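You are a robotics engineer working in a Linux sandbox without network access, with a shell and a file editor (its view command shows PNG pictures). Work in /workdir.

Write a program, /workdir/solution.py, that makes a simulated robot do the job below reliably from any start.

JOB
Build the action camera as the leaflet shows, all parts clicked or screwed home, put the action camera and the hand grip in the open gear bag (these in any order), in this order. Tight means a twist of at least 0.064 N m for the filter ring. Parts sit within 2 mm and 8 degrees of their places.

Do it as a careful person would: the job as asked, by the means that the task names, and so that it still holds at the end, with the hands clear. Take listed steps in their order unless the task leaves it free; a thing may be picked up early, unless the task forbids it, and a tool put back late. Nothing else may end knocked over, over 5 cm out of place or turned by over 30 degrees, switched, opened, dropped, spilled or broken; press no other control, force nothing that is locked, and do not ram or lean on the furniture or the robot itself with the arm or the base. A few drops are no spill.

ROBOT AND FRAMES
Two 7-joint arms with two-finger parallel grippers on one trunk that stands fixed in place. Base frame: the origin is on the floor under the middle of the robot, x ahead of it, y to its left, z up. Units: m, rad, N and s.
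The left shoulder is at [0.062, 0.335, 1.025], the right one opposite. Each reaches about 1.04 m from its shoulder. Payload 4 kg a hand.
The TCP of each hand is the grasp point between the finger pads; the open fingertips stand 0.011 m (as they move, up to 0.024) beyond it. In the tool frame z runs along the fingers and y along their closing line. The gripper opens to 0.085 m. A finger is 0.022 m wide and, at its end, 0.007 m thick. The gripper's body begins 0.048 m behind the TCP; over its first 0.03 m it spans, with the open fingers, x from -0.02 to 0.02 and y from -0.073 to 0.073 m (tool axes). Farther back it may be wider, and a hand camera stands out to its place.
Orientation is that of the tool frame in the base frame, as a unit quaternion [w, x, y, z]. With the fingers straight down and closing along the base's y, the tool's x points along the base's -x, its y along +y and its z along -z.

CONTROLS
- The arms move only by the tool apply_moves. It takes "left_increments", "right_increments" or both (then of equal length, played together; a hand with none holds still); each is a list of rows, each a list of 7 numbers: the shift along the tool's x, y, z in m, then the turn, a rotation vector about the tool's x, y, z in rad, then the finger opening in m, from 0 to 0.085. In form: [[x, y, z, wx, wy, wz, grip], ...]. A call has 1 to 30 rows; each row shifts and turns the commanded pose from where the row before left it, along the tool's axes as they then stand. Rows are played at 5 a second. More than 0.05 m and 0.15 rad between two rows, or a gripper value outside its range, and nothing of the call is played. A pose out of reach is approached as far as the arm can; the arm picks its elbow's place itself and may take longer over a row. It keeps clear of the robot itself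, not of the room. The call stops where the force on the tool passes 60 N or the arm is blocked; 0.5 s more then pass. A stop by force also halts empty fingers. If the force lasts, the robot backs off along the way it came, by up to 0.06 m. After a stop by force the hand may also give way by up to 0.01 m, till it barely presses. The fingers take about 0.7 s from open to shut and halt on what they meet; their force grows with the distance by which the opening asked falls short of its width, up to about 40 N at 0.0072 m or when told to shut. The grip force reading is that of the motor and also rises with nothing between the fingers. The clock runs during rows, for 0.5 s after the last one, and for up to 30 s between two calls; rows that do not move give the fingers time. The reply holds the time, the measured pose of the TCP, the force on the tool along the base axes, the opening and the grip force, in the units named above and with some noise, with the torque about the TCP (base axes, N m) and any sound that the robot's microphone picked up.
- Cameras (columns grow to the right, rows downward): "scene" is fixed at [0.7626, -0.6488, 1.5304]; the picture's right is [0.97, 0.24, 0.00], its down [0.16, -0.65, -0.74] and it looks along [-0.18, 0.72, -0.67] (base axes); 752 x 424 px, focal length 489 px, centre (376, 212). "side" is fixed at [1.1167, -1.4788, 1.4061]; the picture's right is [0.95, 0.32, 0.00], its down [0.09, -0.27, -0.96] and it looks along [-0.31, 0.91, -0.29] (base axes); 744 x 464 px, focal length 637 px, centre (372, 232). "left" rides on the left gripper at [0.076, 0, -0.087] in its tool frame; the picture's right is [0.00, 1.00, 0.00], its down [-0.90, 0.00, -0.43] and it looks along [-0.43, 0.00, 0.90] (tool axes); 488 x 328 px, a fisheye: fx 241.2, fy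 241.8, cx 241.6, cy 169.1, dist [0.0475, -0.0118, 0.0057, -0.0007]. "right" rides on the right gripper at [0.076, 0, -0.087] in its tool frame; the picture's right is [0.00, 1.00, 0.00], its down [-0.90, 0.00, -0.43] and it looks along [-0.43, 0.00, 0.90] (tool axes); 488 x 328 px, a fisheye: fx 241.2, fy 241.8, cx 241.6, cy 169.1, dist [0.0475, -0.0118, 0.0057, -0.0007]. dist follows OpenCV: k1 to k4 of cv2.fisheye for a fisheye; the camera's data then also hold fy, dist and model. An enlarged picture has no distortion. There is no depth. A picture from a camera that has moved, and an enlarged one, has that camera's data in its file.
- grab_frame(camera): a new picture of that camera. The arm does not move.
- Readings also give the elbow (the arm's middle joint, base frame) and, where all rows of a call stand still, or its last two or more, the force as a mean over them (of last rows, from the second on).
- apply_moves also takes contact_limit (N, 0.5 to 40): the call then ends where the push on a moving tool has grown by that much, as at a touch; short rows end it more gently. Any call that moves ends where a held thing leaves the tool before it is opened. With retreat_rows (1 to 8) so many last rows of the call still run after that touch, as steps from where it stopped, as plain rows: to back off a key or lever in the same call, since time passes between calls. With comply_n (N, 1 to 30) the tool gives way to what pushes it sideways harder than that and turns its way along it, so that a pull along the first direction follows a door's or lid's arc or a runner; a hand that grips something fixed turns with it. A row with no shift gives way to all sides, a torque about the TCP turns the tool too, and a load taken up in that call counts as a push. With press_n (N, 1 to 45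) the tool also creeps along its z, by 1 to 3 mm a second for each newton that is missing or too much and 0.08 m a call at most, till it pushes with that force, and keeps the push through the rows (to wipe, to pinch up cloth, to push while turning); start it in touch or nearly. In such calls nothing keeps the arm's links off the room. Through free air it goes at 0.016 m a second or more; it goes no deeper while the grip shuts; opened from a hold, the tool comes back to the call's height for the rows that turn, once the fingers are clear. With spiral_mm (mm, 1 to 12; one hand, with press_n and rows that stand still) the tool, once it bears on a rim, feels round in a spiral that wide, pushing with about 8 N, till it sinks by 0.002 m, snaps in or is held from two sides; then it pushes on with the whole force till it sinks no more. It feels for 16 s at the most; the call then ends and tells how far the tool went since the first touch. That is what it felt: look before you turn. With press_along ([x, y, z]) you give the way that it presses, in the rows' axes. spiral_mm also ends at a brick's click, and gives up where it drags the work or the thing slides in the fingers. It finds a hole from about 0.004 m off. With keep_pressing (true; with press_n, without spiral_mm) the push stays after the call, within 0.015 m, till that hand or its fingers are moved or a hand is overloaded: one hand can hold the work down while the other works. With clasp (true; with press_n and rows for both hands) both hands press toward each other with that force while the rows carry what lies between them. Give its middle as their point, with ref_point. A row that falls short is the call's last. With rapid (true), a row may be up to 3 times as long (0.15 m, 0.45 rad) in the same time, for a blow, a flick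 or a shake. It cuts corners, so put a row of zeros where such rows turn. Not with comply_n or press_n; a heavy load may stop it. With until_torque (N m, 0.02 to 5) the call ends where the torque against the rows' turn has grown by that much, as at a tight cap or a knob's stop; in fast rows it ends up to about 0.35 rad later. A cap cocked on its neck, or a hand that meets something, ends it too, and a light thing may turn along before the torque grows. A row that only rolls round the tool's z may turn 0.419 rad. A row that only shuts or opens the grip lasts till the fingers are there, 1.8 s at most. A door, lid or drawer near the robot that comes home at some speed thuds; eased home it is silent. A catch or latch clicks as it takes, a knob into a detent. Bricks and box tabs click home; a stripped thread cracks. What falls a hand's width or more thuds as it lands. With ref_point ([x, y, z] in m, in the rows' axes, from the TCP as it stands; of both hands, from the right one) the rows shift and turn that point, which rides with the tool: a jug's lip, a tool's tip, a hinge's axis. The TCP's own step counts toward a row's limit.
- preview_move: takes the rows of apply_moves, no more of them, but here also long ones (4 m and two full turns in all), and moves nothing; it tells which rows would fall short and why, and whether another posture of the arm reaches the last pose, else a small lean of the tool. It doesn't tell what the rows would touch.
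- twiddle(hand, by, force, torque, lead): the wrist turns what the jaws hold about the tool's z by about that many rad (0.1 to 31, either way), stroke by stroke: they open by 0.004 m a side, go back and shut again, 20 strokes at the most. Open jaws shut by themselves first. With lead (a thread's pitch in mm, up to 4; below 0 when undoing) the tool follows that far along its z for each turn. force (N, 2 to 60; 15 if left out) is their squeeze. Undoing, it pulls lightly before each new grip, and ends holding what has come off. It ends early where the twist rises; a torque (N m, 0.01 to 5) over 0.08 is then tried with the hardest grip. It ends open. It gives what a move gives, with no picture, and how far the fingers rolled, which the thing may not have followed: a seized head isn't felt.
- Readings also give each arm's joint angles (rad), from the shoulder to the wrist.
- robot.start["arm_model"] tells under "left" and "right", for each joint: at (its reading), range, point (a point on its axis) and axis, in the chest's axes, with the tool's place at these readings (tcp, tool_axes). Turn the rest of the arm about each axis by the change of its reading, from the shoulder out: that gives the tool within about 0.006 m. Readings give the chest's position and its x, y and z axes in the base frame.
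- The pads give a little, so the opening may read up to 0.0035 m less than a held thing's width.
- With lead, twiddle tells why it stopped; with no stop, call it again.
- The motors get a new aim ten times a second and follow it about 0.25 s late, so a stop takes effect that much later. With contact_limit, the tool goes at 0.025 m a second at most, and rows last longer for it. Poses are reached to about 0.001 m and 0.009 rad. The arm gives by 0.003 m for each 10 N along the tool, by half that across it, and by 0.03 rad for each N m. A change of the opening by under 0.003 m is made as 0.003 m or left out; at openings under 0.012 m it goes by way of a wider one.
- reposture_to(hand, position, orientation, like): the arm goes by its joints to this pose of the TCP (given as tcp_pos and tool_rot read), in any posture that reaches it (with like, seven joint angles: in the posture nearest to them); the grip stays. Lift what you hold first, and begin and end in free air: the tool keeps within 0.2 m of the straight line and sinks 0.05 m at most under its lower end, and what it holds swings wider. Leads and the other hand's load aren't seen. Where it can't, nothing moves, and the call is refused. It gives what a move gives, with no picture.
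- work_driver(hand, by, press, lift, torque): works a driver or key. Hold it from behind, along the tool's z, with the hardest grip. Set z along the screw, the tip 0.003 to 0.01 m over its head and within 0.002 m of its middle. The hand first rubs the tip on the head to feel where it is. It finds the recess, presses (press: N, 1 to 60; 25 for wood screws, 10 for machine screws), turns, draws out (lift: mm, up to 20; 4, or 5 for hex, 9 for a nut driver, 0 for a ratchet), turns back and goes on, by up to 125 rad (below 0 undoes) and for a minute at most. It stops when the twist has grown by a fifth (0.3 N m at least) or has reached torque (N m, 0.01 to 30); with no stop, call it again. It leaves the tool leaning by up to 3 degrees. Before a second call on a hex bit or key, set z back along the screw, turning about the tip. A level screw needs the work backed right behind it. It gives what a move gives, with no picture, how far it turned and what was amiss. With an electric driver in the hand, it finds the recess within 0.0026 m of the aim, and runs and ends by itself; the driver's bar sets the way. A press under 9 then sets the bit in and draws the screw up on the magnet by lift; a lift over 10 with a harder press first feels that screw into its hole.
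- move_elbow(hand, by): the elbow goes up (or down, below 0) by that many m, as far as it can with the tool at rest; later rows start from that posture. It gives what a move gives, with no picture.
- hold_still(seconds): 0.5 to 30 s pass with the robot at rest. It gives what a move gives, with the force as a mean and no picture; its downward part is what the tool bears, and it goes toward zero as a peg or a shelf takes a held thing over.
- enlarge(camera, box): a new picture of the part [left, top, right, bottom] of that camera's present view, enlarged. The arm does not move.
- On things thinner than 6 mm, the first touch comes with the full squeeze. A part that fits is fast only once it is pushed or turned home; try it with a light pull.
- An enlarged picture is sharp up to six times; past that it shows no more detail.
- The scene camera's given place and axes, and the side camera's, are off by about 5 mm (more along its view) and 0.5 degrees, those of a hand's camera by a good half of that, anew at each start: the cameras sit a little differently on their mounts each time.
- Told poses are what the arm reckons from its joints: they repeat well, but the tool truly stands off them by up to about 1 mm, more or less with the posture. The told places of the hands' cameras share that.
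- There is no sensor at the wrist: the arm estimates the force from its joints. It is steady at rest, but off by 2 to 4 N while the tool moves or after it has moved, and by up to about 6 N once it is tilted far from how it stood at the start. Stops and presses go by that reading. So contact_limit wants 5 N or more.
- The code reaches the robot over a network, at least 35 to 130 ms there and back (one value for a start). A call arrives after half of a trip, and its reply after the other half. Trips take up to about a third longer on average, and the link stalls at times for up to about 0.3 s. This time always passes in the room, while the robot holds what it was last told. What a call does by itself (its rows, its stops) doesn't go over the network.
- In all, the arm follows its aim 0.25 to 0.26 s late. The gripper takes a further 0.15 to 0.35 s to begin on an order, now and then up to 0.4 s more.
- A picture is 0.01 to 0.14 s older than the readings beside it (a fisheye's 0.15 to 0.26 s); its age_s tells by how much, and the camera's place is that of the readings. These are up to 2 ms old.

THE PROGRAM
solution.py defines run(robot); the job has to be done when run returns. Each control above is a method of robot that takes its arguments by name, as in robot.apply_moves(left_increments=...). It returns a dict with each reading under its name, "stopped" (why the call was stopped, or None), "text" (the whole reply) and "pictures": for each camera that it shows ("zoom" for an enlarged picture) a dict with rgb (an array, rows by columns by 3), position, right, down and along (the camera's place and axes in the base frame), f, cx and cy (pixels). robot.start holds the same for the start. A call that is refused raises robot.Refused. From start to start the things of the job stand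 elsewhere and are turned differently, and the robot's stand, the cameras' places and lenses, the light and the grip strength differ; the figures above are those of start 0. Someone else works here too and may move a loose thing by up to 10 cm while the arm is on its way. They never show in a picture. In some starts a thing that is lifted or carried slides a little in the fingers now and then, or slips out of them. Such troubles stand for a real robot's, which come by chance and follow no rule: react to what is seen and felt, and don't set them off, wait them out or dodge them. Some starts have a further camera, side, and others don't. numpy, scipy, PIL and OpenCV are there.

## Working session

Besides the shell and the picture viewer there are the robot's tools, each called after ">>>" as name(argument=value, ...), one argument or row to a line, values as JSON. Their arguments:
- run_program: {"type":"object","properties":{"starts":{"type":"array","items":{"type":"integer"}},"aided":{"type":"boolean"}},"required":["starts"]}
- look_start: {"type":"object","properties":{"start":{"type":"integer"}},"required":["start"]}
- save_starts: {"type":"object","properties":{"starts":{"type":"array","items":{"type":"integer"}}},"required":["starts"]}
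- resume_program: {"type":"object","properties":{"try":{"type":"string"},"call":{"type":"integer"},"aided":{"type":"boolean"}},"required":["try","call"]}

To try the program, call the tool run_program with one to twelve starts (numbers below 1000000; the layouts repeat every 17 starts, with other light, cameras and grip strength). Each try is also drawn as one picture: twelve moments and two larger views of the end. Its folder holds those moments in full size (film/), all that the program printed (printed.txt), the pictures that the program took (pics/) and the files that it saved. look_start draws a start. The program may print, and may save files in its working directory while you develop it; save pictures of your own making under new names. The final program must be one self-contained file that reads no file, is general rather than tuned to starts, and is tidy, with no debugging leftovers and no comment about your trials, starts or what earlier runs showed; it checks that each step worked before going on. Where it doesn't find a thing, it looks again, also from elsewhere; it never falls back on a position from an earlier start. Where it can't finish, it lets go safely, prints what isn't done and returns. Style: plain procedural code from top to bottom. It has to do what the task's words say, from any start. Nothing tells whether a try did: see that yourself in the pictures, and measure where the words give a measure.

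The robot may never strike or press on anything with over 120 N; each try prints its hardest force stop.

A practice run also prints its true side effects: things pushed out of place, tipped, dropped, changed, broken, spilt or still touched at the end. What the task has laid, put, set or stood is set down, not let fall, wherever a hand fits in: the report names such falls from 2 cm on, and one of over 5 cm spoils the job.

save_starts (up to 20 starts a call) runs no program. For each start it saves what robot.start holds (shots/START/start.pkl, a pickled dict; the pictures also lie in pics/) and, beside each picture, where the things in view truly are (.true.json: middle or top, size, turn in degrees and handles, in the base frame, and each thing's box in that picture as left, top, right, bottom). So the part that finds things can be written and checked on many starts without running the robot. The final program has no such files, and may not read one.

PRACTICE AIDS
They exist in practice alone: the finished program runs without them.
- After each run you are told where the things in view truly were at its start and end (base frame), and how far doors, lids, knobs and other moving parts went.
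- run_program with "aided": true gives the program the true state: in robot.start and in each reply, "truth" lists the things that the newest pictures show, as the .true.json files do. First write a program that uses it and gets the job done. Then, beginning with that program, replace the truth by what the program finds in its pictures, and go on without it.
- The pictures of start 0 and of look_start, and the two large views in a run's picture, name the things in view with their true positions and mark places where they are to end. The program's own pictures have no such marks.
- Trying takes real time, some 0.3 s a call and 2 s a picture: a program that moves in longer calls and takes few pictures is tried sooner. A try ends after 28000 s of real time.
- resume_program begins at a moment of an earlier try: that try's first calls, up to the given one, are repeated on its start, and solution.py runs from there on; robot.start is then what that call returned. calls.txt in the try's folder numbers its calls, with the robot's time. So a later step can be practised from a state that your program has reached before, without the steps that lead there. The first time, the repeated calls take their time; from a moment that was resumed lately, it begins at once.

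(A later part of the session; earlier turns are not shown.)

View /tmp/v.png

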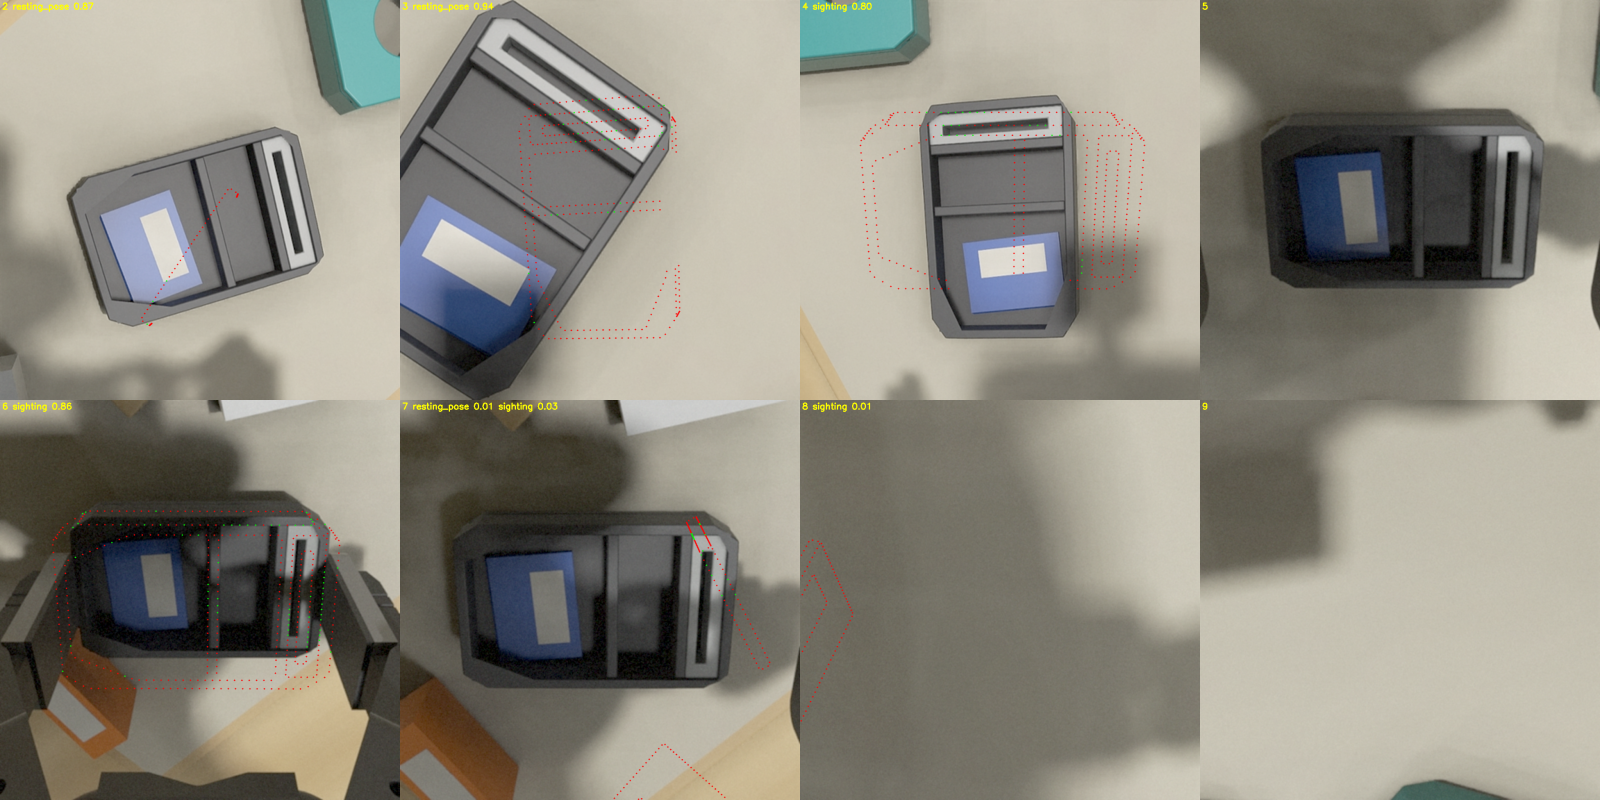

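```bash
cd /workdir; ls; wc -l src/*; ls dev; ls runs | tail -30
```

```text
__pycache__
dev
pics
runs
shots
solution.py
src
start0
   92 src/a_geom.py
  135 src/b_shapes.py
   86 src/c_parts.py
   80 src/d_fit.py
  124 src/e_search.py
  121 src/f_find.py
  222 src/g_move.py
  255 src/h_look.py
  143 src/i_plan.py
  118 src/j_handle.py
  238 src/k_build.py
   95 src/l_job.py
 1709 total
ba.py
ba1.py
ba2.py
ba3.py
ba4.py
ba5.py
base0.py
base1.py
build.sh
closeups.pkl
col1.py
col2.py
collect.py
data.py
ed.py
hue1.py
lay.py
layer.py
m1.py
m2.py
mont.py
mounts.pkl
own.pkl
padcal.py
padmounts.pkl
paint1.py
par.sh
pb.py
plan1.py
plan2.py
plan3.py
rect.py
route1.py
s1.py
s2.py
s3.py
s3r.py
s4.py
see.py
shelf.py
shelf2.py
src_017
st.py
stats.py
t1.py
t2.py
t3.py
t4.py
t5.py
t6.py
t7.py
topview.py
tumble.py
v1.py
v2.py
v3.py
v4.py
vis.py
wind.py
018_start50
018_start51
018_start54
018_start55
018_start62
019_start52
019_start53
019_start56
019_start57
019_start58
019_start59
019_start60
019_start61
019_start63
019_start64
019_start65
019_start66
020_start68
020_start69
020_start70
020_start71
020_start73
020_start74
020_start75
020_start76
020_start77
020_start79
020_start80
020_start82
021_start71
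```

```bash
cd /workdir/src; cat a_geom.py b_shapes.py c_parts.py
```

```text
from functools import cache
from itertools import product

import cv2
import numpy as np
from scipy.spatial import cKDTree
from scipy.spatial.transform import Rotation

MM = 0.001
UP = np.array([0.0, 0.0, 1.0])
HANDS = ("left", "right")
SHOULDER = {"left": np.array([0.062, 0.335, 1.025]), "right": np.array([0.062, -0.335, 1.025])}
UPPER_ARM, FOREARM, WRIST = 0.4208, 0.3143, 0.3095
OPEN = 0.085

state = {}


def shift(*xyz):
    pose = np.eye(4)
    pose[:3, 3] = np.ravel(xyz)
    return pose


def turn(*rotvec):
    pose = np.eye(4)
    pose[:3, :3] = cv2.Rodrigues(np.ravel(rotvec).astype(float))[0]
    return pose


def inverse(pose):
    return np.linalg.inv(pose)


def carry(pose, points):
    return points @ pose[:3, :3].T + pose[:3, 3]


def rotvec_of(pose):
    return Rotation.from_matrix(pose[:3, :3]).as_rotvec()


def unit(v):
    return v / np.maximum(np.linalg.norm(v, axis=-1, keepdims=True), 1e-12)


def wrap(angle):
    return (angle + np.pi) % (2 * np.pi) - np.pi


def swing(a, b):
    """Rotation vector of the shortest turn from direction a to direction b."""
    axis = np.cross(a, b)
    return unit(axis) * np.arctan2(np.linalg.norm(axis), a @ b)


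def fingers_down(yaw):
    return turn(0, 0, yaw) @ np.diag([-1.0, 1.0, -1.0, 1.0])


def lean_and_yaw(tool):
    lean = swing(-UP, tool[:3, 2])
    upright = turn(-lean) @ tool
    return lean, np.arctan2(-upright[0, 1], upright[1, 1])


def fingertip(opening):
    """How far the fingertips stand beyond the TCP."""
    return np.sqrt(0.05715**2 - (opening / 2 - 0.0055) ** 2) - 0.0326


def posture(hand, tool):
    """Stretch, bearing, downward wrist bend and wrist roll of the arm with its elbow up."""
    span = tool[:3, 3] - WRIST * tool[:3, 2] - SHOULDER[hand]
    stretch, bearing = np.linalg.norm(span), np.arctan2(span[1], span[0])
    inner = np.arccos(np.clip((stretch**2 + FOREARM**2 - UPPER_ARM**2) / (2 * stretch * FOREARM), -1, 1))
    slope = np.arcsin(span[2] / stretch) - inner
    outward = np.array([np.cos(bearing), np.sin(bearing), 0])
    x, y, _ = (np.cos(slope) * outward + np.sin(slope) * UP) @ tool[:3, :3]
    return stretch, bearing, slope - np.arctan2(tool[2, 2], outward @ tool[:3, 2]), np.arctan2(y, x)


def between(hand, start, goal, step=0.04, twist=0.13):
    """Tool poses along a straight line; the wrist rolls the way that avoids its stop."""
    (lean0, yaw0), (lean1, yaw1) = lean_and_yaw(start), lean_and_yaw(goal)
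    (_, bearing0, _, roll0), (_, bearing1, _, roll1) = posture(hand, start), posture(hand, goal)
    guess = roll1 - roll0 + bearing1 - bearing0
    yaw = guess + wrap(yaw1 - yaw0 - guess)
    way = goal[:3, 3] - start[:3, 3]
    count = int(max(np.linalg.norm(way) / step, np.hypot(yaw, np.linalg.norm(lean1 - lean0)) / twist)) + 1
    return [shift(start[:3, 3] + t * way) @ turn(lean0 + t * (lean1 - lean0)) @ fingers_down(yaw0 + t * yaw)
            for t in np.linspace(0, 1, count + 1)[1:]]


# ---------------------------------------------------------------- shapes
# A shape holds convex solids (rows of planes), edge samples (point, tangent, the normals of the two
# faces that meet there, 1 if seen only as an outline) and paint samples (point, normal, colour).

# Ranges of log(red / green), log(blue / green) and brightness, where the board's mat is neutral.
COLOURS = {"dark": ((-0.15, 0.04), (0.0, 0.25), (0, 0.48)), "grey": ((-0.12, 0.0), (0.06, 0.2), (0.2, 1.1)),
           "white": ((-0.1, 0.02), (0.03, 0.2), (0.5, 9)), "blue": ((-0.8, 0.0), (0.24, 1.3), (0, 1.2)),
           "orange": ((0.3, 0.9), (-1.5, -0.1), (0.2, 9)), "teal": ((-2.5, -0.3), (-0.1, 0.3), (0.1, 9)),
           "red": ((0.45, 2.5), (-0.25, 0.25), (0.15, 9)), "yellow": ((0.15, 0.5), (-3, -0.8), (0.1, 9)),
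           "pale": ((-0.05, 0.03), (-0.04, 0.05), (0.3, 9)), "wood": ((0.05, 0.22), (-0.5, -0.09), (0.3, 9))}


def oblong(length, width, cut=(0, 0), x=0.0, y=0.0):
    a, b = length / 2, width / 2
    half = [(a, -b), (a, b)] if not cut[0] else [(a - cut[0], -b), (a, cut[1] - b), (a, b - cut[1]), (a - cut[0], b)]
    return np.vstack([half, -np.array(half)]) + (x, y)


def circle(diameter, x=0.0, y=0.0, count=24):
    angle = np.arange(count) * 2 * np.pi / count
    return np.c_[np.cos(angle), np.sin(angle)] * diameter / 2 / np.cos(np.pi / count) + (x, y)


def edge_samples(a, b, normal_a, normal_b, spacing, outline_only=False):
    count = max(1, int(np.linalg.norm(b - a) / spacing))
    points = a + np.outer((np.arange(count) + 0.5) / count, b - a)
    return np.hstack([points * MM, np.tile([*unit(b - a), *normal_a, *normal_b, outline_only], (count, 1))])


def paint_samples(corners, normal, colour, spacing):
    middle, sides = corners.mean(0), np.roll(corners, -1, 0) - corners
    count = int(np.linalg.norm(corners - middle, axis=1).max() / spacing)
    a, b = np.mgrid[-count:count + 1, -count:count + 1].reshape(2, -1, 1) * spacing
    points = middle + a * unit(sides[0]) + b * np.cross(normal, unit(sides[0]))
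    inward = unit(np.cross(normal, sides))
    depth = (points @ inward.T - (corners * inward).sum(1)).min(1)
    points = points[depth >= min(depth.max() - 1e-6, spacing / 3)]
    return np.hstack([points * MM, np.tile([*normal, list(COLOURS).index(colour)], (len(points), 1))])


def block(outline, levels, colour="dark", spacing=2.0):
    """A convex upright solid. A level is a height, or a height and how far the outline is set in there."""
    outward = unit(np.roll(outline, -1, 0) - outline)[:, ::-1] * (1, -1)
    mitre = outward + np.roll(outward, 1, 0)
    mitre /= (mitre * outward).sum(1, keepdims=True)
    levels = [level if isinstance(level, tuple) else (level, 0) for level in levels]
    loops = [np.c_[outline - inset * mitre, np.full(len(outline), z)] for z, inset in levels]
    bands = [unit(np.cross(np.roll(a, -1, 0) - a, b - a)) for a, b in zip(loops, loops[1:])]
    faces = [np.tile(-UP, (len(outline), 1)), *bands, np.tile(UP, (len(outline), 1))]
    edges = []
    paint = [paint_samples(loops[0][::-1], -UP, colour, 2 * spacing), paint_samples(loops[-1], UP, colour, 2 * spacing)]
    for i in range(len(outline)):
        j = (i + 1) % len(outline)
        for k, loop in enumerate(loops):
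            edges.append(edge_samples(loop[i], loop[j], faces[k][i], faces[k + 1][i], spacing))
        for low, high, band in zip(loops, loops[1:], bands):
            if high[0, 2] - low[0, 2] > 1.5 * spacing:
                edges.append(edge_samples(low[j], high[j], band[i], band[j], spacing, len(outline) > 8))
                paint.append(paint_samples(np.array([low[i], low[j], high[j], high[i]]), band[i], colour, 3 * spacing))
    planes = [np.c_[band, (band * loop).sum(1) * MM] for band, loop in zip(bands, loops)]
    planes = np.vstack([*planes, [*-UP, -levels[0][0] * MM], [*UP, levels[-1][0] * MM]])
    return {"solids": [planes], "edges": np.vstack(edges), "paint": np.vstack(paint)}


def mark(outline, z, colour=None, spacing=2.0):
    """An outline drawn on an upward face; of two corners, a line."""
    corners = np.c_[outline, np.full(len(outline), z)]
    ends = np.roll(corners, -1, 0) if len(corners) > 2 else corners[1:]
    edges = [edge_samples(a, b, UP, UP, spacing) for a, b in zip(corners, ends)]
    paint = paint_samples(corners, UP, colour, 2 * spacing) if colour else np.zeros((0, 7))
    return {"solids": [], "edges": np.vstack(edges), "paint": paint}


def moved(pose, shape):
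    spin, edges, paint = pose[:3, :3].T, shape["edges"].copy(), shape["paint"].copy()
    edges[:, :3], paint[:, :3] = carry(pose, edges[:, :3]), carry(pose, paint[:, :3])
    edges[:, 3:12] = (edges[:, 3:12].reshape(-1, 3) @ spin).reshape(-1, 9)
    paint[:, 3:6] = paint[:, 3:6] @ spin
    solids = [np.c_[s[:, :3] @ spin, s[:, 3] + s[:, :3] @ spin @ pose[:3, 3]] for s in shape["solids"]]
    return {"solids": solids, "edges": edges, "paint": paint}


def joined(*shapes, overlap=3.0):
    """One shape of several; later paint covers the earlier paint that lies within overlap of it."""
    paint = shapes[0]["paint"]
    for shape in shapes[1:]:
        apart = cKDTree(shape["paint"][:, :3]).query(paint[:, :3])[0]
        paint = np.vstack([paint[apart > overlap * MM], shape["paint"]])
    return {"solids": [solid for shape in shapes for solid in shape["solids"]],
            "edges": np.vstack([shape["edges"] for shape in shapes]), "paint": paint}


def crossing(points, ways, planes, margin=0.0):
    """At what shares of their ways the points enter and leave a solid that is grown by margin."""
    outside = points @ planes[:, :3].T - planes[:, 3] - margin
    rate = ways @ planes[:, :3].T
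    share = -outside / np.where(rate == 0, 1e-12, rate)
    return np.where(rate < 0, share, 0).max(1).clip(0), np.where(rate >= 0, share, 1).min(1)


def hidden(points, eye, solids, margin=0.0):
    """Which points have a solid between them and the eye."""
    result = np.zeros(len(points), bool)
    for planes in solids:
        result |= np.less(*crossing(points, eye - points, planes, margin))
    return result


def exposed(shape):
    """The shape without the samples that can't be seen from above."""
    eyes = np.c_[circle(0.3, count=8), np.full(8, 0.2)]
    covered = {key: np.all([hidden(shape[key][:, :3], eye, shape["solids"], -0.15 * MM) for eye in eyes], 0)
               for key in ("edges", "paint")}
    return dict(shape, **{key: shape[key][~covered[key]] for key in covered})


def visible_edges(shape, eye):
    edges = shape["edges"]
    ray = unit(eye - edges[:, :3])
    a, b = (ray * edges[:, 6:9]).sum(1), (ray * edges[:, 9:12]).sum(1)
    # Beside a face seen almost edge-on, only its outer border can be told.
    crease = np.minimum(a, b) > 0.06
    outline = (a * b < 0) & (np.maximum(a, b) > 0)
    edges = edges[outline | (crease & (edges[:, 12] == 0))]
    return edges[~hidden(edges[:, :3], eye, shape["solids"], -0.15 * MM)]


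def points_of(shape):
    return np.vstack([shape["edges"][:, :3], shape["paint"][:, :3]])


def middle_of(shape):
    return (shape["edges"][:, :3].min(0) + shape["edges"][:, :3].max(0)) / 2


# ---------------------------------------------------------------- the things of the job
# Each stands on its origin. Their sizes are given in mm.

def line(a, b, z, spacing=2.0):
    return mark(np.array([a, b]), z, None, spacing)


TABLE = 0.74
CASE = oblong(73.7, 47.7, (6.6, 4.4))
LENS_X, BATTERY_X, POST_X, SLOT_X = -15.5, 13.95, 20.0, 29.0

SHAPES = {
    "body": joined(
        dict(block(CASE, [0.7, 14]), solids=block(CASE, [0, 13])["solids"]),
        mark(oblong(8.64, 41.46, x=29.4), 13, "grey", 1.5), mark(oblong(3.04, 33.05, x=SLOT_X), 13, "dark", 1.5),
        line((-34.13, -13.8), (-34.13, 13.8), 14), *[line((x, -20.5), (x, 20.5), 13) for x in (3.2, 5.8, 22.17)],
        *[line((-34.13, 13.8 * side), (-16.8, 21.16 * side), 14) for side in (1, -1)],
        *[line((-16.8, 21.16 * side), (22, 21.16 * side), 14) for side in (1, -1)], overlap=2),
    "memory card": joined(block(oblong(2.15, 32), [0, 24], "blue", 1.0), *[
        moved(turn(0, 0, side) @ turn(0, np.pi / 2, 0), mark(oblong(9.4, 22.1, x=-16.3), 1.08, "pale", 1.0))
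        for side in (0, np.pi)], overlap=1.9),
    "battery": joined(block(oblong(15, 40.6), [(0, 0.8), 0.8, 24], "orange", 1.5), mark(oblong(10.1, 24.1), 24.2, "white", 1.5), overlap=2),
    "lens module": joined(block(oblong(36.1, 41.1), [(0, 0.9), 0.9, 24], "grey"), block(circle(18.8), [24, 34.85, (36, 0.96)]),
                          mark(circle(14), 36.2, "blue")),
    "front cover": joined(block(oblong(74.1, 48.2, (6.8, 4.5)), [0, (17, 0.28)], "teal"), mark(circle(20.9, LENS_X), 17),
                          block(circle(5.45, POST_X, count=12), [17, 21.1, (22.1, 1)])),
    "filter ring": joined(block(circle(28.6), [0, (10, 0.35)], "white", 1.2), mark(circle(21), 9.9, "blue", 1.2), overlap=2),
    "lens cap": block(circle(35.4), [0, 8.5, (10, 1.15)], "dark", 1.5),
    "shutter cap": joined(block(circle(13.57), [0, 7.74, (9, 1.19)], "red", 1.0),
                          moved(turn(np.pi, 0, 0), mark(circle(6.3), 0, "dark", 0.8)), overlap=0),
    "hand grip": joined(block(circle(33.3), [2, 19]), block(circle(33), [19, (60, 1.3)], "yellow"),
                        block(circle(33), [(60, 1.3), 80], "yellow"), block(circle(33.8), [80, 90, (93.8, 7)]),
                        block(circle(5.85, count=12), [93.8, 99], "white")),
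    "holder": joined(block(oblong(13.7, 41.65), [0, 8.85], "wood"), mark(oblong(3.7, 33.7), 8.85)),
    "board": exposed(joined(dict(mark(oblong(560, 250), 0, "wood", 10), edges=np.zeros((0, 13))),
                            block(oblong(500, 190), [0, 9], "wood", 10), mark(oblong(490, 182), 9, "pale", 10), overlap=15)),
    "leaflet": moved(turn(np.pi / 3, 0, 0), joined(
        dict(mark(oblong(422, 304, y=154), 0, "pale", 10), solids=block(oblong(422, 304, y=154), [-4, 0], "pale", 50)["solids"]),
        *[line((-203, y), (203, y), 0, 10) for y in (98, 187, 274)],
        mark(oblong(106, 68, (8, 6), 100, 48), 0, "teal", 4), mark(circle(48, 78, 48), 0, "dark", 4),
        mark(oblong(70, 24, x=-103, y=52), 0, "teal", 4), overlap=8)),
    "bag": dict(joined(block(oblong(161, 111), [0, (122, -3)], "pale", 6), *[
        moved(turn(np.pi / 2 * side, 0, 0), mark(oblong(150, 5, y=113 * side), -58, "orange", 3)) for side in (1, -1)]),
        solids=[block(wall, [0, top], spacing=50)["solids"][0] for wall, top in (
            (oblong(170, 8, y=57), 125), (oblong(170, 8, y=-57), 125), (oblong(8, 120, x=82), 125),
            (oblong(8, 120, x=-82), 125), (oblong(160, 110), 1))]),
}
CARD_IN_HOLDER = joined(SHAPES["holder"], SHAPES["memory card"])
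FURNITURE = ("board", "leaflet", "bag")
LOOSE = ("hand grip", "front cover", "body", "battery", "lens module", "filter ring", "memory card", "lens cap", "shutter cap")
ROUND = ("filter ring", "lens cap", "shutter cap", "hand grip")
# The turns about its upright after which a thing looks and fits the same.
SAME = {"memory card": 2, "battery": 2, "lens module": 2, "board": 2, "bag": 2}


def pads_shape(opening):
    """The two finger pads in the tool's frame."""
    arc = np.linspace(0, np.pi / 2, 5)
    corner = np.c_[6.07 + 4.9 * np.cos(arc), 4.9 * np.sin(arc) - 4.9]
    pad = block(np.vstack([(-10.97, -37.42), (10.97, -37.42), corner, corner[::-1] * (-1, 1)]), [0, 5.06, 6.61], "dark", 1.0)
    x, y, z = pad["edges"][:, :3].T / MM
    pad["edges"] = pad["edges"][(y > -37.4) | (z > 5) | (abs(x) > 10.9)]
    pad = moved(shift(0, opening / 2 + 6.61 * MM, fingertip(opening)) @ turn(np.pi / 2, 0, 0), pad)
    return joined(pad, moved(turn(0, 0, np.pi), pad), overlap=0)


@cache
def fingers_shape(opening):
    """The pads, and what carries them."""
    half, tip = opening / 2 / MM, fingertip(opening) / MM
    links = np.float32([(half + 1, tip - 42), (half + 12, tip - 38), (half + 31, tip - 46),
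                        (62 + half / 6, tip - 88 - min(half / 2, 12)), (62 + half / 6, -95), (8, -95)])
    finger = moved(turn(np.full(3, 2 * np.pi / 3**1.5)), joined(
        block(oblong(7.4, 33.5, x=half + 10.3, y=tip - 23.25), [-7.5, 7.5]),
        block(cv2.convexHull(links)[:, 0].astype(float), [-18, 18], spacing=3), overlap=0))
    return joined(pads_shape(opening), finger, moved(turn(0, 0, np.pi), finger), overlap=0)


PALM = joined(
    block(oblong(40, 74), [-104, -48], spacing=4), block(circle(76, count=12), [-330, -104], spacing=6),
    block(oblong(23, 33, x=-41.5), [-121, -85], spacing=3), block(oblong(44, 88, x=55), [-165, -141], spacing=5),
    block(oblong(40, 12, x=55), [-125, -104], spacing=4),
    moved(shift(0.0816, 0, -0.1) @ turn(0, -0.445, 0), block(oblong(24, 32), [-12, 12], spacing=3)), overlap=0)
MOUNT = shift(0.076, 0, -0.087) @ turn(0, -0.445, 0) @ turn(0, 0, np.pi / 2)
```

```bash
cd /workdir/src; cat d_fit.py e_search.py f_find.py
```

```text
# ---------------------------------------------------------------- fitting shapes to pictures

def camera_of(picture):
    return picture["tool"] @ state["mount"][picture["hand"]]


def pixels(picture, points):
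    """Pixel places of points given in the camera's frame."""
    return points[..., :2] / np.maximum(points[..., 2:], 1e-3) * picture["f"] + picture["centre"]


def inside(picture, places, margin=0):
    size = picture["image"].shape[1::-1]
    return ((places > margin) & (places < np.subtract(size, 1 + margin))).all(-1)


def edge_offsets(picture, places, normals, blur):
    """Offset along each normal to the sharp edges near it, and the trust in that offset."""
    steps = np.arange(-int(2.5 * blur) - 7, int(2.5 * blur) + 8)
    lines = places[:, None] + steps[:, None] * normals[:, None]
    tangents = normals[:, None, ::-1] * (1, -1)
    profile = sum(cv2.remap(picture["image"], (lines + k * tangents).astype(np.float32), None, cv2.INTER_LINEAR,
                            borderMode=cv2.BORDER_REPLICATE) for k in (-3, -1.5, 0, 1.5, 3)) / 5
    slope = profile[:, 2:] - profile[:, :-2]
    steep = np.linalg.norm(slope, axis=2)
    here, before, after = steep[:, 4:-4], steep[:, 3:-5], steep[:, 5:-3]
    # A shadow's border is as steep a few pixels to both sides; a thing's edge isn't.
    sharp = (here - np.minimum(steep[:, :-8], steep[:, 8:]) * 1.3) / (profile[:, 5:-5].mean(2) + 25)
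    strength = np.where((here >= before) & (here > after), np.clip((sharp - 0.02) / 0.1, 0, 1), 0)
    place = steps[5:-5] + 0.5 * (before - after) / np.minimum(before + after - 2 * here, -1e-6)
    weight = strength * np.exp(-0.5 * (np.where(strength > 0, place, 0) / blur) ** 2)
    total = weight.sum(1)
    return (weight * place).sum(1) / (total + 1e-9), np.minimum(total, 1)


def edge_terms(shape, pose, picture, blur, others=()):
    """Normal equations for a small move of the shape in its own frame, and the trust in each edge."""
    camera = camera_of(picture)
    view = inverse(camera) @ pose
    edges = visible_edges(shape, inverse(view)[:3, 3])
    world = carry(pose, edges[:, :3])
    edges = edges[~hidden(world, camera[:3, 3], [*others, *picture["blinds"]], 0.5 * MM)]
    edges = edges[inside(picture, pixels(picture, carry(view, edges[:, :3])), 4)]
    if not len(edges):
        return np.zeros((6, 6)), np.zeros(6), np.zeros(0)
    points = carry(view, edges[:, :3])
    places = pixels(picture, points)
    along = pixels(picture, carry(view, edges[:, :3] + MM * edges[:, 3:6])) - places
    normals = unit(along)[:, ::-1] * (1, -1)
    offsets, trust = edge_offsets(picture, places, normals, blur)
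    scale = picture["f"] / points[:, 2:]
    push = np.c_[normals, -(normals * points[:, :2]).sum(1) / points[:, 2]] * scale @ view[:3, :3]
    slopes = np.c_[push, np.cross(edges[:, :3], push)]
    # Edges seen end-on crowd their samples together and count for less.
    weight = trust * np.linalg.norm(along, axis=1) / (scale[:, 0] * MM) / (4 * blur**2)
    return slopes.T * weight @ slopes, slopes.T * weight @ offsets, trust


def motion(step):
    return shift(step[:3]) @ turn(step[3:])


def adjoint(pose):
    """Takes a small move given in a frame at pose to the same move in the outer frame."""
    spin = pose[:3, :3]
    return np.block([[spin, np.cross(pose[:3, 3], spin.T).T], [np.zeros((3, 3)), spin]])


def refine(shape, pose, picture, doubt, others=()):
    """The pose fitted to the picture's edges, and the share of its edges that show there.
    doubt tells how far it may be from the given pose, along and about the base axes."""
    expected = pose
    for blur in (2, 1.5, 1.5, 1, 1, 1):
        normal, pull, trust = edge_terms(shape, pose, picture, blur, others)
        axes = np.kron(np.eye(2), pose[:3, :3]) / doubt[:, None]
        off = np.r_[pose[:3, 3] - expected[:3, 3], rotvec_of(pose @ inverse(expected))] / doubt
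        pose = pose @ motion(np.linalg.solve(normal + axes.T @ axes, pull - axes.T @ off))
    return pose, trust.sum() / max(len(trust), 25)


# ---------------------------------------------------------------- searching pictures for shapes

BINS = 12


def sharp_edges(image):
    """Mask of the sharp edges in a picture, and the direction across each."""
    dx, dy = cv2.Sobel(image, -1, 1, 0, scale=0.25), cv2.Sobel(image, -1, 0, 1, scale=0.25)
    xx, xy, yy = (cv2.GaussianBlur((a * b).sum(2), (0, 0), 0.8) for a, b in ((dx, dx), (dx, dy), (dy, dy)))
    angle = 0.5 * np.arctan2(2 * xy, xx - yy)
    steep = np.linalg.norm(dx * np.cos(angle)[..., None] + dy * np.sin(angle)[..., None], axis=2)
    rows, columns = np.indices(steep.shape, np.float32)
    beside = {k: cv2.remap(steep, columns + k * np.cos(angle), rows + k * np.sin(angle), cv2.INTER_LINEAR)
              for k in (-4, -1, 1, 4)}
    rise = steep - 1.3 * np.minimum(beside[-4], beside[4])
    mask = (steep >= np.maximum(beside[-1], beside[1])) & (rise > 0.05 * (image.mean(2) + 25))
    mask &= steep > 2.5 * np.percentile(steep, 30)
    _, labels, stats, _ = cv2.connectedComponentsWithStats(mask.astype(np.uint8))
    return mask & (stats[labels, cv2.CC_STAT_AREA] >= 8), angle


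def edge_distances(picture):
    """For each edge direction, how many pixels away the nearest such edge is."""
    if "distances" not in picture:
        mask, angle = sharp_edges(picture["image"])
        picture["distances"] = np.array([
            cv2.distanceTransform((~mask | (np.cos(2 * (angle - np.pi * k / BINS)) < 0.8)).astype(np.uint8), cv2.DIST_L2, 3)
            for k in range(BINS)])
    return picture["distances"]


def colour_maps(picture):
    """For each colour, how well each pixel agrees with it."""
    if "colours" not in picture:
        image = picture["image"] + 8
        value = picture["image"].max(2)
        features = (np.log(image[..., 0] / image[..., 1]), np.log(image[..., 2] / image[..., 1]), value / np.percentile(value, 85))
        picture["colours"] = np.array([
            np.clip(1 - sum(np.maximum(np.maximum(low - feature, feature - high), 0) / softness
                            for feature, (low, high), softness in zip(features, ranges, (0.06, 0.06, 0.15))), 0, 1)
            for ranges in COLOURS.values()], np.float32)
    return picture["colours"]


def thinned(samples, count):
    return samples[np.random.default_rng(0).permutation(len(samples))[:count]].astype(np.float32)


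def look_up(picture, maps, layer, views, points):
    """Values of the maps where the points fall in each view, and whether they fall inside."""
    height, width = maps.shape[1:]
    x, y, z = (views[:, k, :3] @ points.T + views[:, k, 3:] for k in range(3))
    z = np.maximum(z, np.float32(0.01))
    scale = np.float32(picture["f"]) / z
    column, row = ((v * scale + np.float32(c + 0.5)).astype(np.int32) for v, c in zip((x, y), picture["centre"]))
    within = (column >= 0) & (column < width) & (row >= 0) & (row < height)
    index = (layer(x / z, y / z) * height + row) * width + column
    return maps.take(index, mode="clip"), within & picture["free"].take(row * width + column, mode="clip"), scale


def edge_match(edges, views, eyes, picture, tolerance):
    a, b = (eyes @ edges[:, k:k + 3].T > (edges[:, :3] * edges[:, k:k + 3]).sum(1) for k in (6, 9))
    dx, dy, dz = (views[:, k, :3] @ edges[:, 3:6].T for k in range(3))

    def direction(x, y):
        return np.rint(np.arctan2(x * dz - dx, dy - y * dz) * np.float32(BINS / np.pi)).astype(np.int32) % BINS

    distance, within, scale = look_up(picture, edge_distances(picture), direction, views, edges[:, :3])
    closeness = 1 / (1 + np.minimum(distance / (scale * np.float32(tolerance) + 0.7), 10) ** 2)
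    seen = within & ((a != b) | (a & (edges[:, 12] == 0)))
    return ((closeness - np.float32(0.35)) * seen).sum(1) / (edges[:, 12] == 0).sum()


def paint_match(paint, views, eyes, picture):
    agreement, within, _ = look_up(picture, colour_maps(picture), lambda x, y: paint[:, 6].astype(np.int32), views, paint[:, :3])
    seen = within & (eyes @ paint[:, 3:6].T > (paint[:, :3] * paint[:, 3:6]).sum(1))
    return ((agreement - np.float32(0.4)) * seen).mean(1)


def match(shape, poses, pictures, tolerance, count):
    """How well the edges and colours of the shape at each pose agree with the pictures."""
    edges, paint = thinned(shape["edges"], count), thinned(shape["paint"], count // 2)
    score = np.zeros(len(poses))
    for picture in pictures:
        for chunk in np.array_split(np.arange(len(poses)), len(poses) * count // 100000 + 1):
            views = (inverse(camera_of(picture)) @ poses[chunk]).astype(np.float32)
            eyes = -(views[:, None, :3, 3] @ views[:, :3, :3])[:, 0]
            score[chunk] += edge_match(edges, views, eyes, picture, tolerance) + 0.5 * paint_match(paint, views, eyes, picture)
    return score


def nudged(poses, steps, middle):
    """The poses shifted, and turned about the shape's middle, along the outer frame's axes."""
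    spin = Rotation.from_rotvec(steps[:, 3:]).as_matrix()
    result = poses.copy()
    result[:, :3, :3] = spin @ poses[:, :3, :3]
    result[:, :3, 3] += steps[:, :3] + (poses[:, :3, :3] - result[:, :3, :3]) @ middle
    return result


def search(shape, starts, pictures, tolerance, limits, keep=12, finest=0.3 * MM):
    """Breeds the starts, each within the limits, toward the pose that matches best; returns it and its score."""
    points, middle = shape["edges"][:, :3], middle_of(shape)
    radius = np.linalg.norm(points - middle, axis=1).mean()
    probes = np.c_[thinned(points, 8), np.ones(8)].T
    random = np.random.default_rng(0)
    parent, steps = np.arange(len(starts)), np.zeros((len(starts), 6))
    while True:
        poses = nudged(starts[parent], steps, middle)
        score = match(shape, poses, pictures, tolerance, int(np.clip(30 * radius / tolerance, 150, 400)))
        if tolerance < finest:
            return poses[score.argmax()], score.max()
        places, best = poses[:, :3] @ probes, []
        while len(best) < keep and score.max() > -np.inf:
            best.append(score.argmax())
            score[np.linalg.norm(places - places[best[-1]], axis=1).mean(1) < 1.5 * tolerance] = -np.inf
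        brood = np.repeat(best, (240 / np.sqrt(1 + np.arange(len(best)))).astype(int))
        jitter = random.normal(size=(len(brood), 6)) * random.uniform(0.3, 1.3, (len(brood), 1))
        jitter *= tolerance * np.array([1, 1, 1.5, 1.5 / radius, 1.5 / radius, 1 / radius])
        parent = parent[np.r_[best, brood]]
        steps = np.vstack([steps[best], np.clip(steps[brood] + jitter, -limits, limits)])
        tolerance *= 0.78


# ---------------------------------------------------------------- the map of the table

CELL = 2 * MM
CORNER = np.array([0.1, -0.6])
GRID = CORNER + CELL * np.dstack(np.mgrid[:550, :620])
FLAT = np.array([1.0, 1.0, 0.0, 0.0, 0.0, 1.0])


def cells_of(points):
    cells = np.rint((points[..., :2] - CORNER) / CELL).astype(int).clip(0, np.subtract(GRID.shape[:2], 1))
    return cells[..., 0], cells[..., 1]


def placed(name):
    return moved(state["at"][name], state["shapes"][name])


def relief(*left_out):
    """Height of the table and of all that stands on it, cell by cell."""
    heights = np.full(GRID.shape[:2], TABLE, np.float32)
    for name in set(state["at"]) - set(left_out):
        shape = placed(name)
        window = tuple(slice(max(cells.min() - 4, 0), cells.max() + 5) for cells in cells_of(shape["edges"]))
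        sky = np.insert(GRID[window].reshape(-1, 2), 2, TABLE + 1, axis=1)
        for planes in shape["solids"]:
            enter, leave = crossing(sky, -UP, planes)
            heights[window] = np.maximum(heights[window], np.where(enter < leave, TABLE + 1 - enter, 0).reshape(GRID[window].shape[:2]))
    return heights


def ground():
    """The relief of the furniture alone."""
    return relief(*LOOSE, "holder")


def table_top():
    """The cells that are surely table: those between the feet of the furniture."""
    feet = np.vstack([placed(name)["edges"][:, :3] for name in FURNITURE if name in state["at"]])
    feet = np.transpose(cells_of(feet[feet[:, 2] < TABLE + 0.01]))[:, ::-1].astype(np.int32)
    return cv2.fillConvexPoly(np.zeros(GRID.shape[:2], np.uint8), cv2.convexHull(feet), 1) > 0


def room(blocked):
    return cv2.distanceTransform(np.uint8(~blocked), cv2.DIST_L2, 5) * CELL


def masked(picture, solids, margin):
    """The picture with the pixels left out that show these solids."""
    camera = camera_of(picture)
    height, width = picture["free"].shape
    places = np.dstack(np.meshgrid(np.arange(1.5, width, 4), np.arange(1.5, height, 4)))
    far = carry(camera, np.insert((places.reshape(-1, 2) - picture["centre"]) / picture["f"], 2, 1, axis=1))
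    covered = hidden(far, camera[:3, 3], solids, margin).reshape(places.shape[:2]).astype(np.uint8)
    return dict(picture, free=picture["free"] & (cv2.resize(covered, (width, height), interpolation=cv2.INTER_NEAREST) == 0))


def rests(name):
    """The ways a thing can lie on a level top with its middle over the origin, the upright one first."""
    sides = [(0, 1, 0), (1, 0, 0), (0, -1, 0), (-1, 0, 0)][:1 if name in ROUND else 4 // SAME.get(name, 1)]
    shape, poses = state["shapes"][name], [np.eye(4)]
    for tumble in np.pi / 2 * np.array(sides + [(0, 2, 0)] * (name == "battery")):
        tumbled = moved(turn(tumble), shape)
        poses.append(shift(*-middle_of(tumbled)[:2], -tumbled["edges"][:, 2].min()) @ turn(tumble))
    return poses


def overturned(name, pose):
    return pose @ shift(2 * middle_of(SHAPES[name])) @ turn(np.pi, 0, 0)


def spread(name, rest, places, heights, yaw_step):
    """Poses of a thing that rests at each of the places, turned every way."""
    upright = rest[2, 2] > 0.9
    span = yaw_step if upright and name in ROUND else 2 * np.pi / (SAME.get(name, 1) if upright else 1)
    poses = np.tile([turn(0, 0, yaw) @ rest for yaw in np.arange(0, span - 1e-6, yaw_step)], (len(places), 1, 1, 1))
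    poses[:, :, :3, 3] += np.c_[places, heights[cells_of(places)]][:, None]
    return poses.reshape(-1, 4, 4)


def square(half, step):
    count = int(round(half / step))
    return np.mgrid[-count:count + 1, -count:count + 1].reshape(2, -1).T * step


def blobs(colour, size, pictures, heights, count):
    """The places where a patch of this colour and size stands out most from what is around."""
    points = np.dstack([GRID, heights + 0.6 * size])[::2, ::2].astype(np.float32)
    evidence = np.zeros(points.shape[:2], np.float32)
    for picture in pictures:
        view = inverse(camera_of(picture))[None].astype(np.float32)
        agreement, within, _ = look_up(picture, colour_maps(picture), lambda x, y: colour, view, points.reshape(-1, 3))
        evidence += (agreement * within).reshape(evidence.shape)
    smooth = cv2.GaussianBlur(evidence, (0, 0), size / CELL / 6)
    xx, xy, yy = (cv2.Sobel(smooth, -1, 2 - k, k) for k in range(3))
    contrast = -(xx + yy) - 0.7 * np.hypot(xx - yy, 2 * xy)
    peaks = (contrast >= cv2.dilate(contrast, np.ones((5, 5)))) & (heights[::2, ::2] < TABLE + 0.06)
    return points[peaks][np.argsort(-contrast[peaks])[:count], :2]


def with_mapped(name, starts):
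    return np.vstack([starts, [state["at"].get(name, starts[0])]])


def find_furniture(name, pictures):
    """Pose of the board, the leaflet or the bag."""
    places = np.array([0.6, 0.0]) + square(0.42, 0.03)
    starts = spread(name, np.eye(4), places, np.full(GRID.shape[:2], TABLE), 0.2)
    return search(SHAPES[name], with_mapped(name, starts), pictures, 0.015, FLAT * 0.3, finest=1.2 * MM)


def find_part(name, pictures):
    """Pose of a part that may lie anywhere, good to a few mm."""
    shape, heights = state["shapes"][name] if name == "body" else SHAPES[name], relief(name)
    size = np.sort(np.ptp(shape["edges"][:, :3], axis=0))[1]
    shares = np.bincount(shape["paint"][:, 6].astype(int)) / len(shape["paint"])
    peaks = np.vstack([blobs(colour, size, pictures, heights, 7) for colour in np.flatnonzero(shares > 0.12)])
    places = (peaks[:, None] + square(0.012, 0.006)).reshape(-1, 2)
    starts = np.vstack([spread(name, rest, places, heights, 0.35) for rest in rests(name)])
    return search(state["shapes"][name], with_mapped(name, starts), pictures, 0.004, FLAT * 0.3, finest=0.8 * MM)
```

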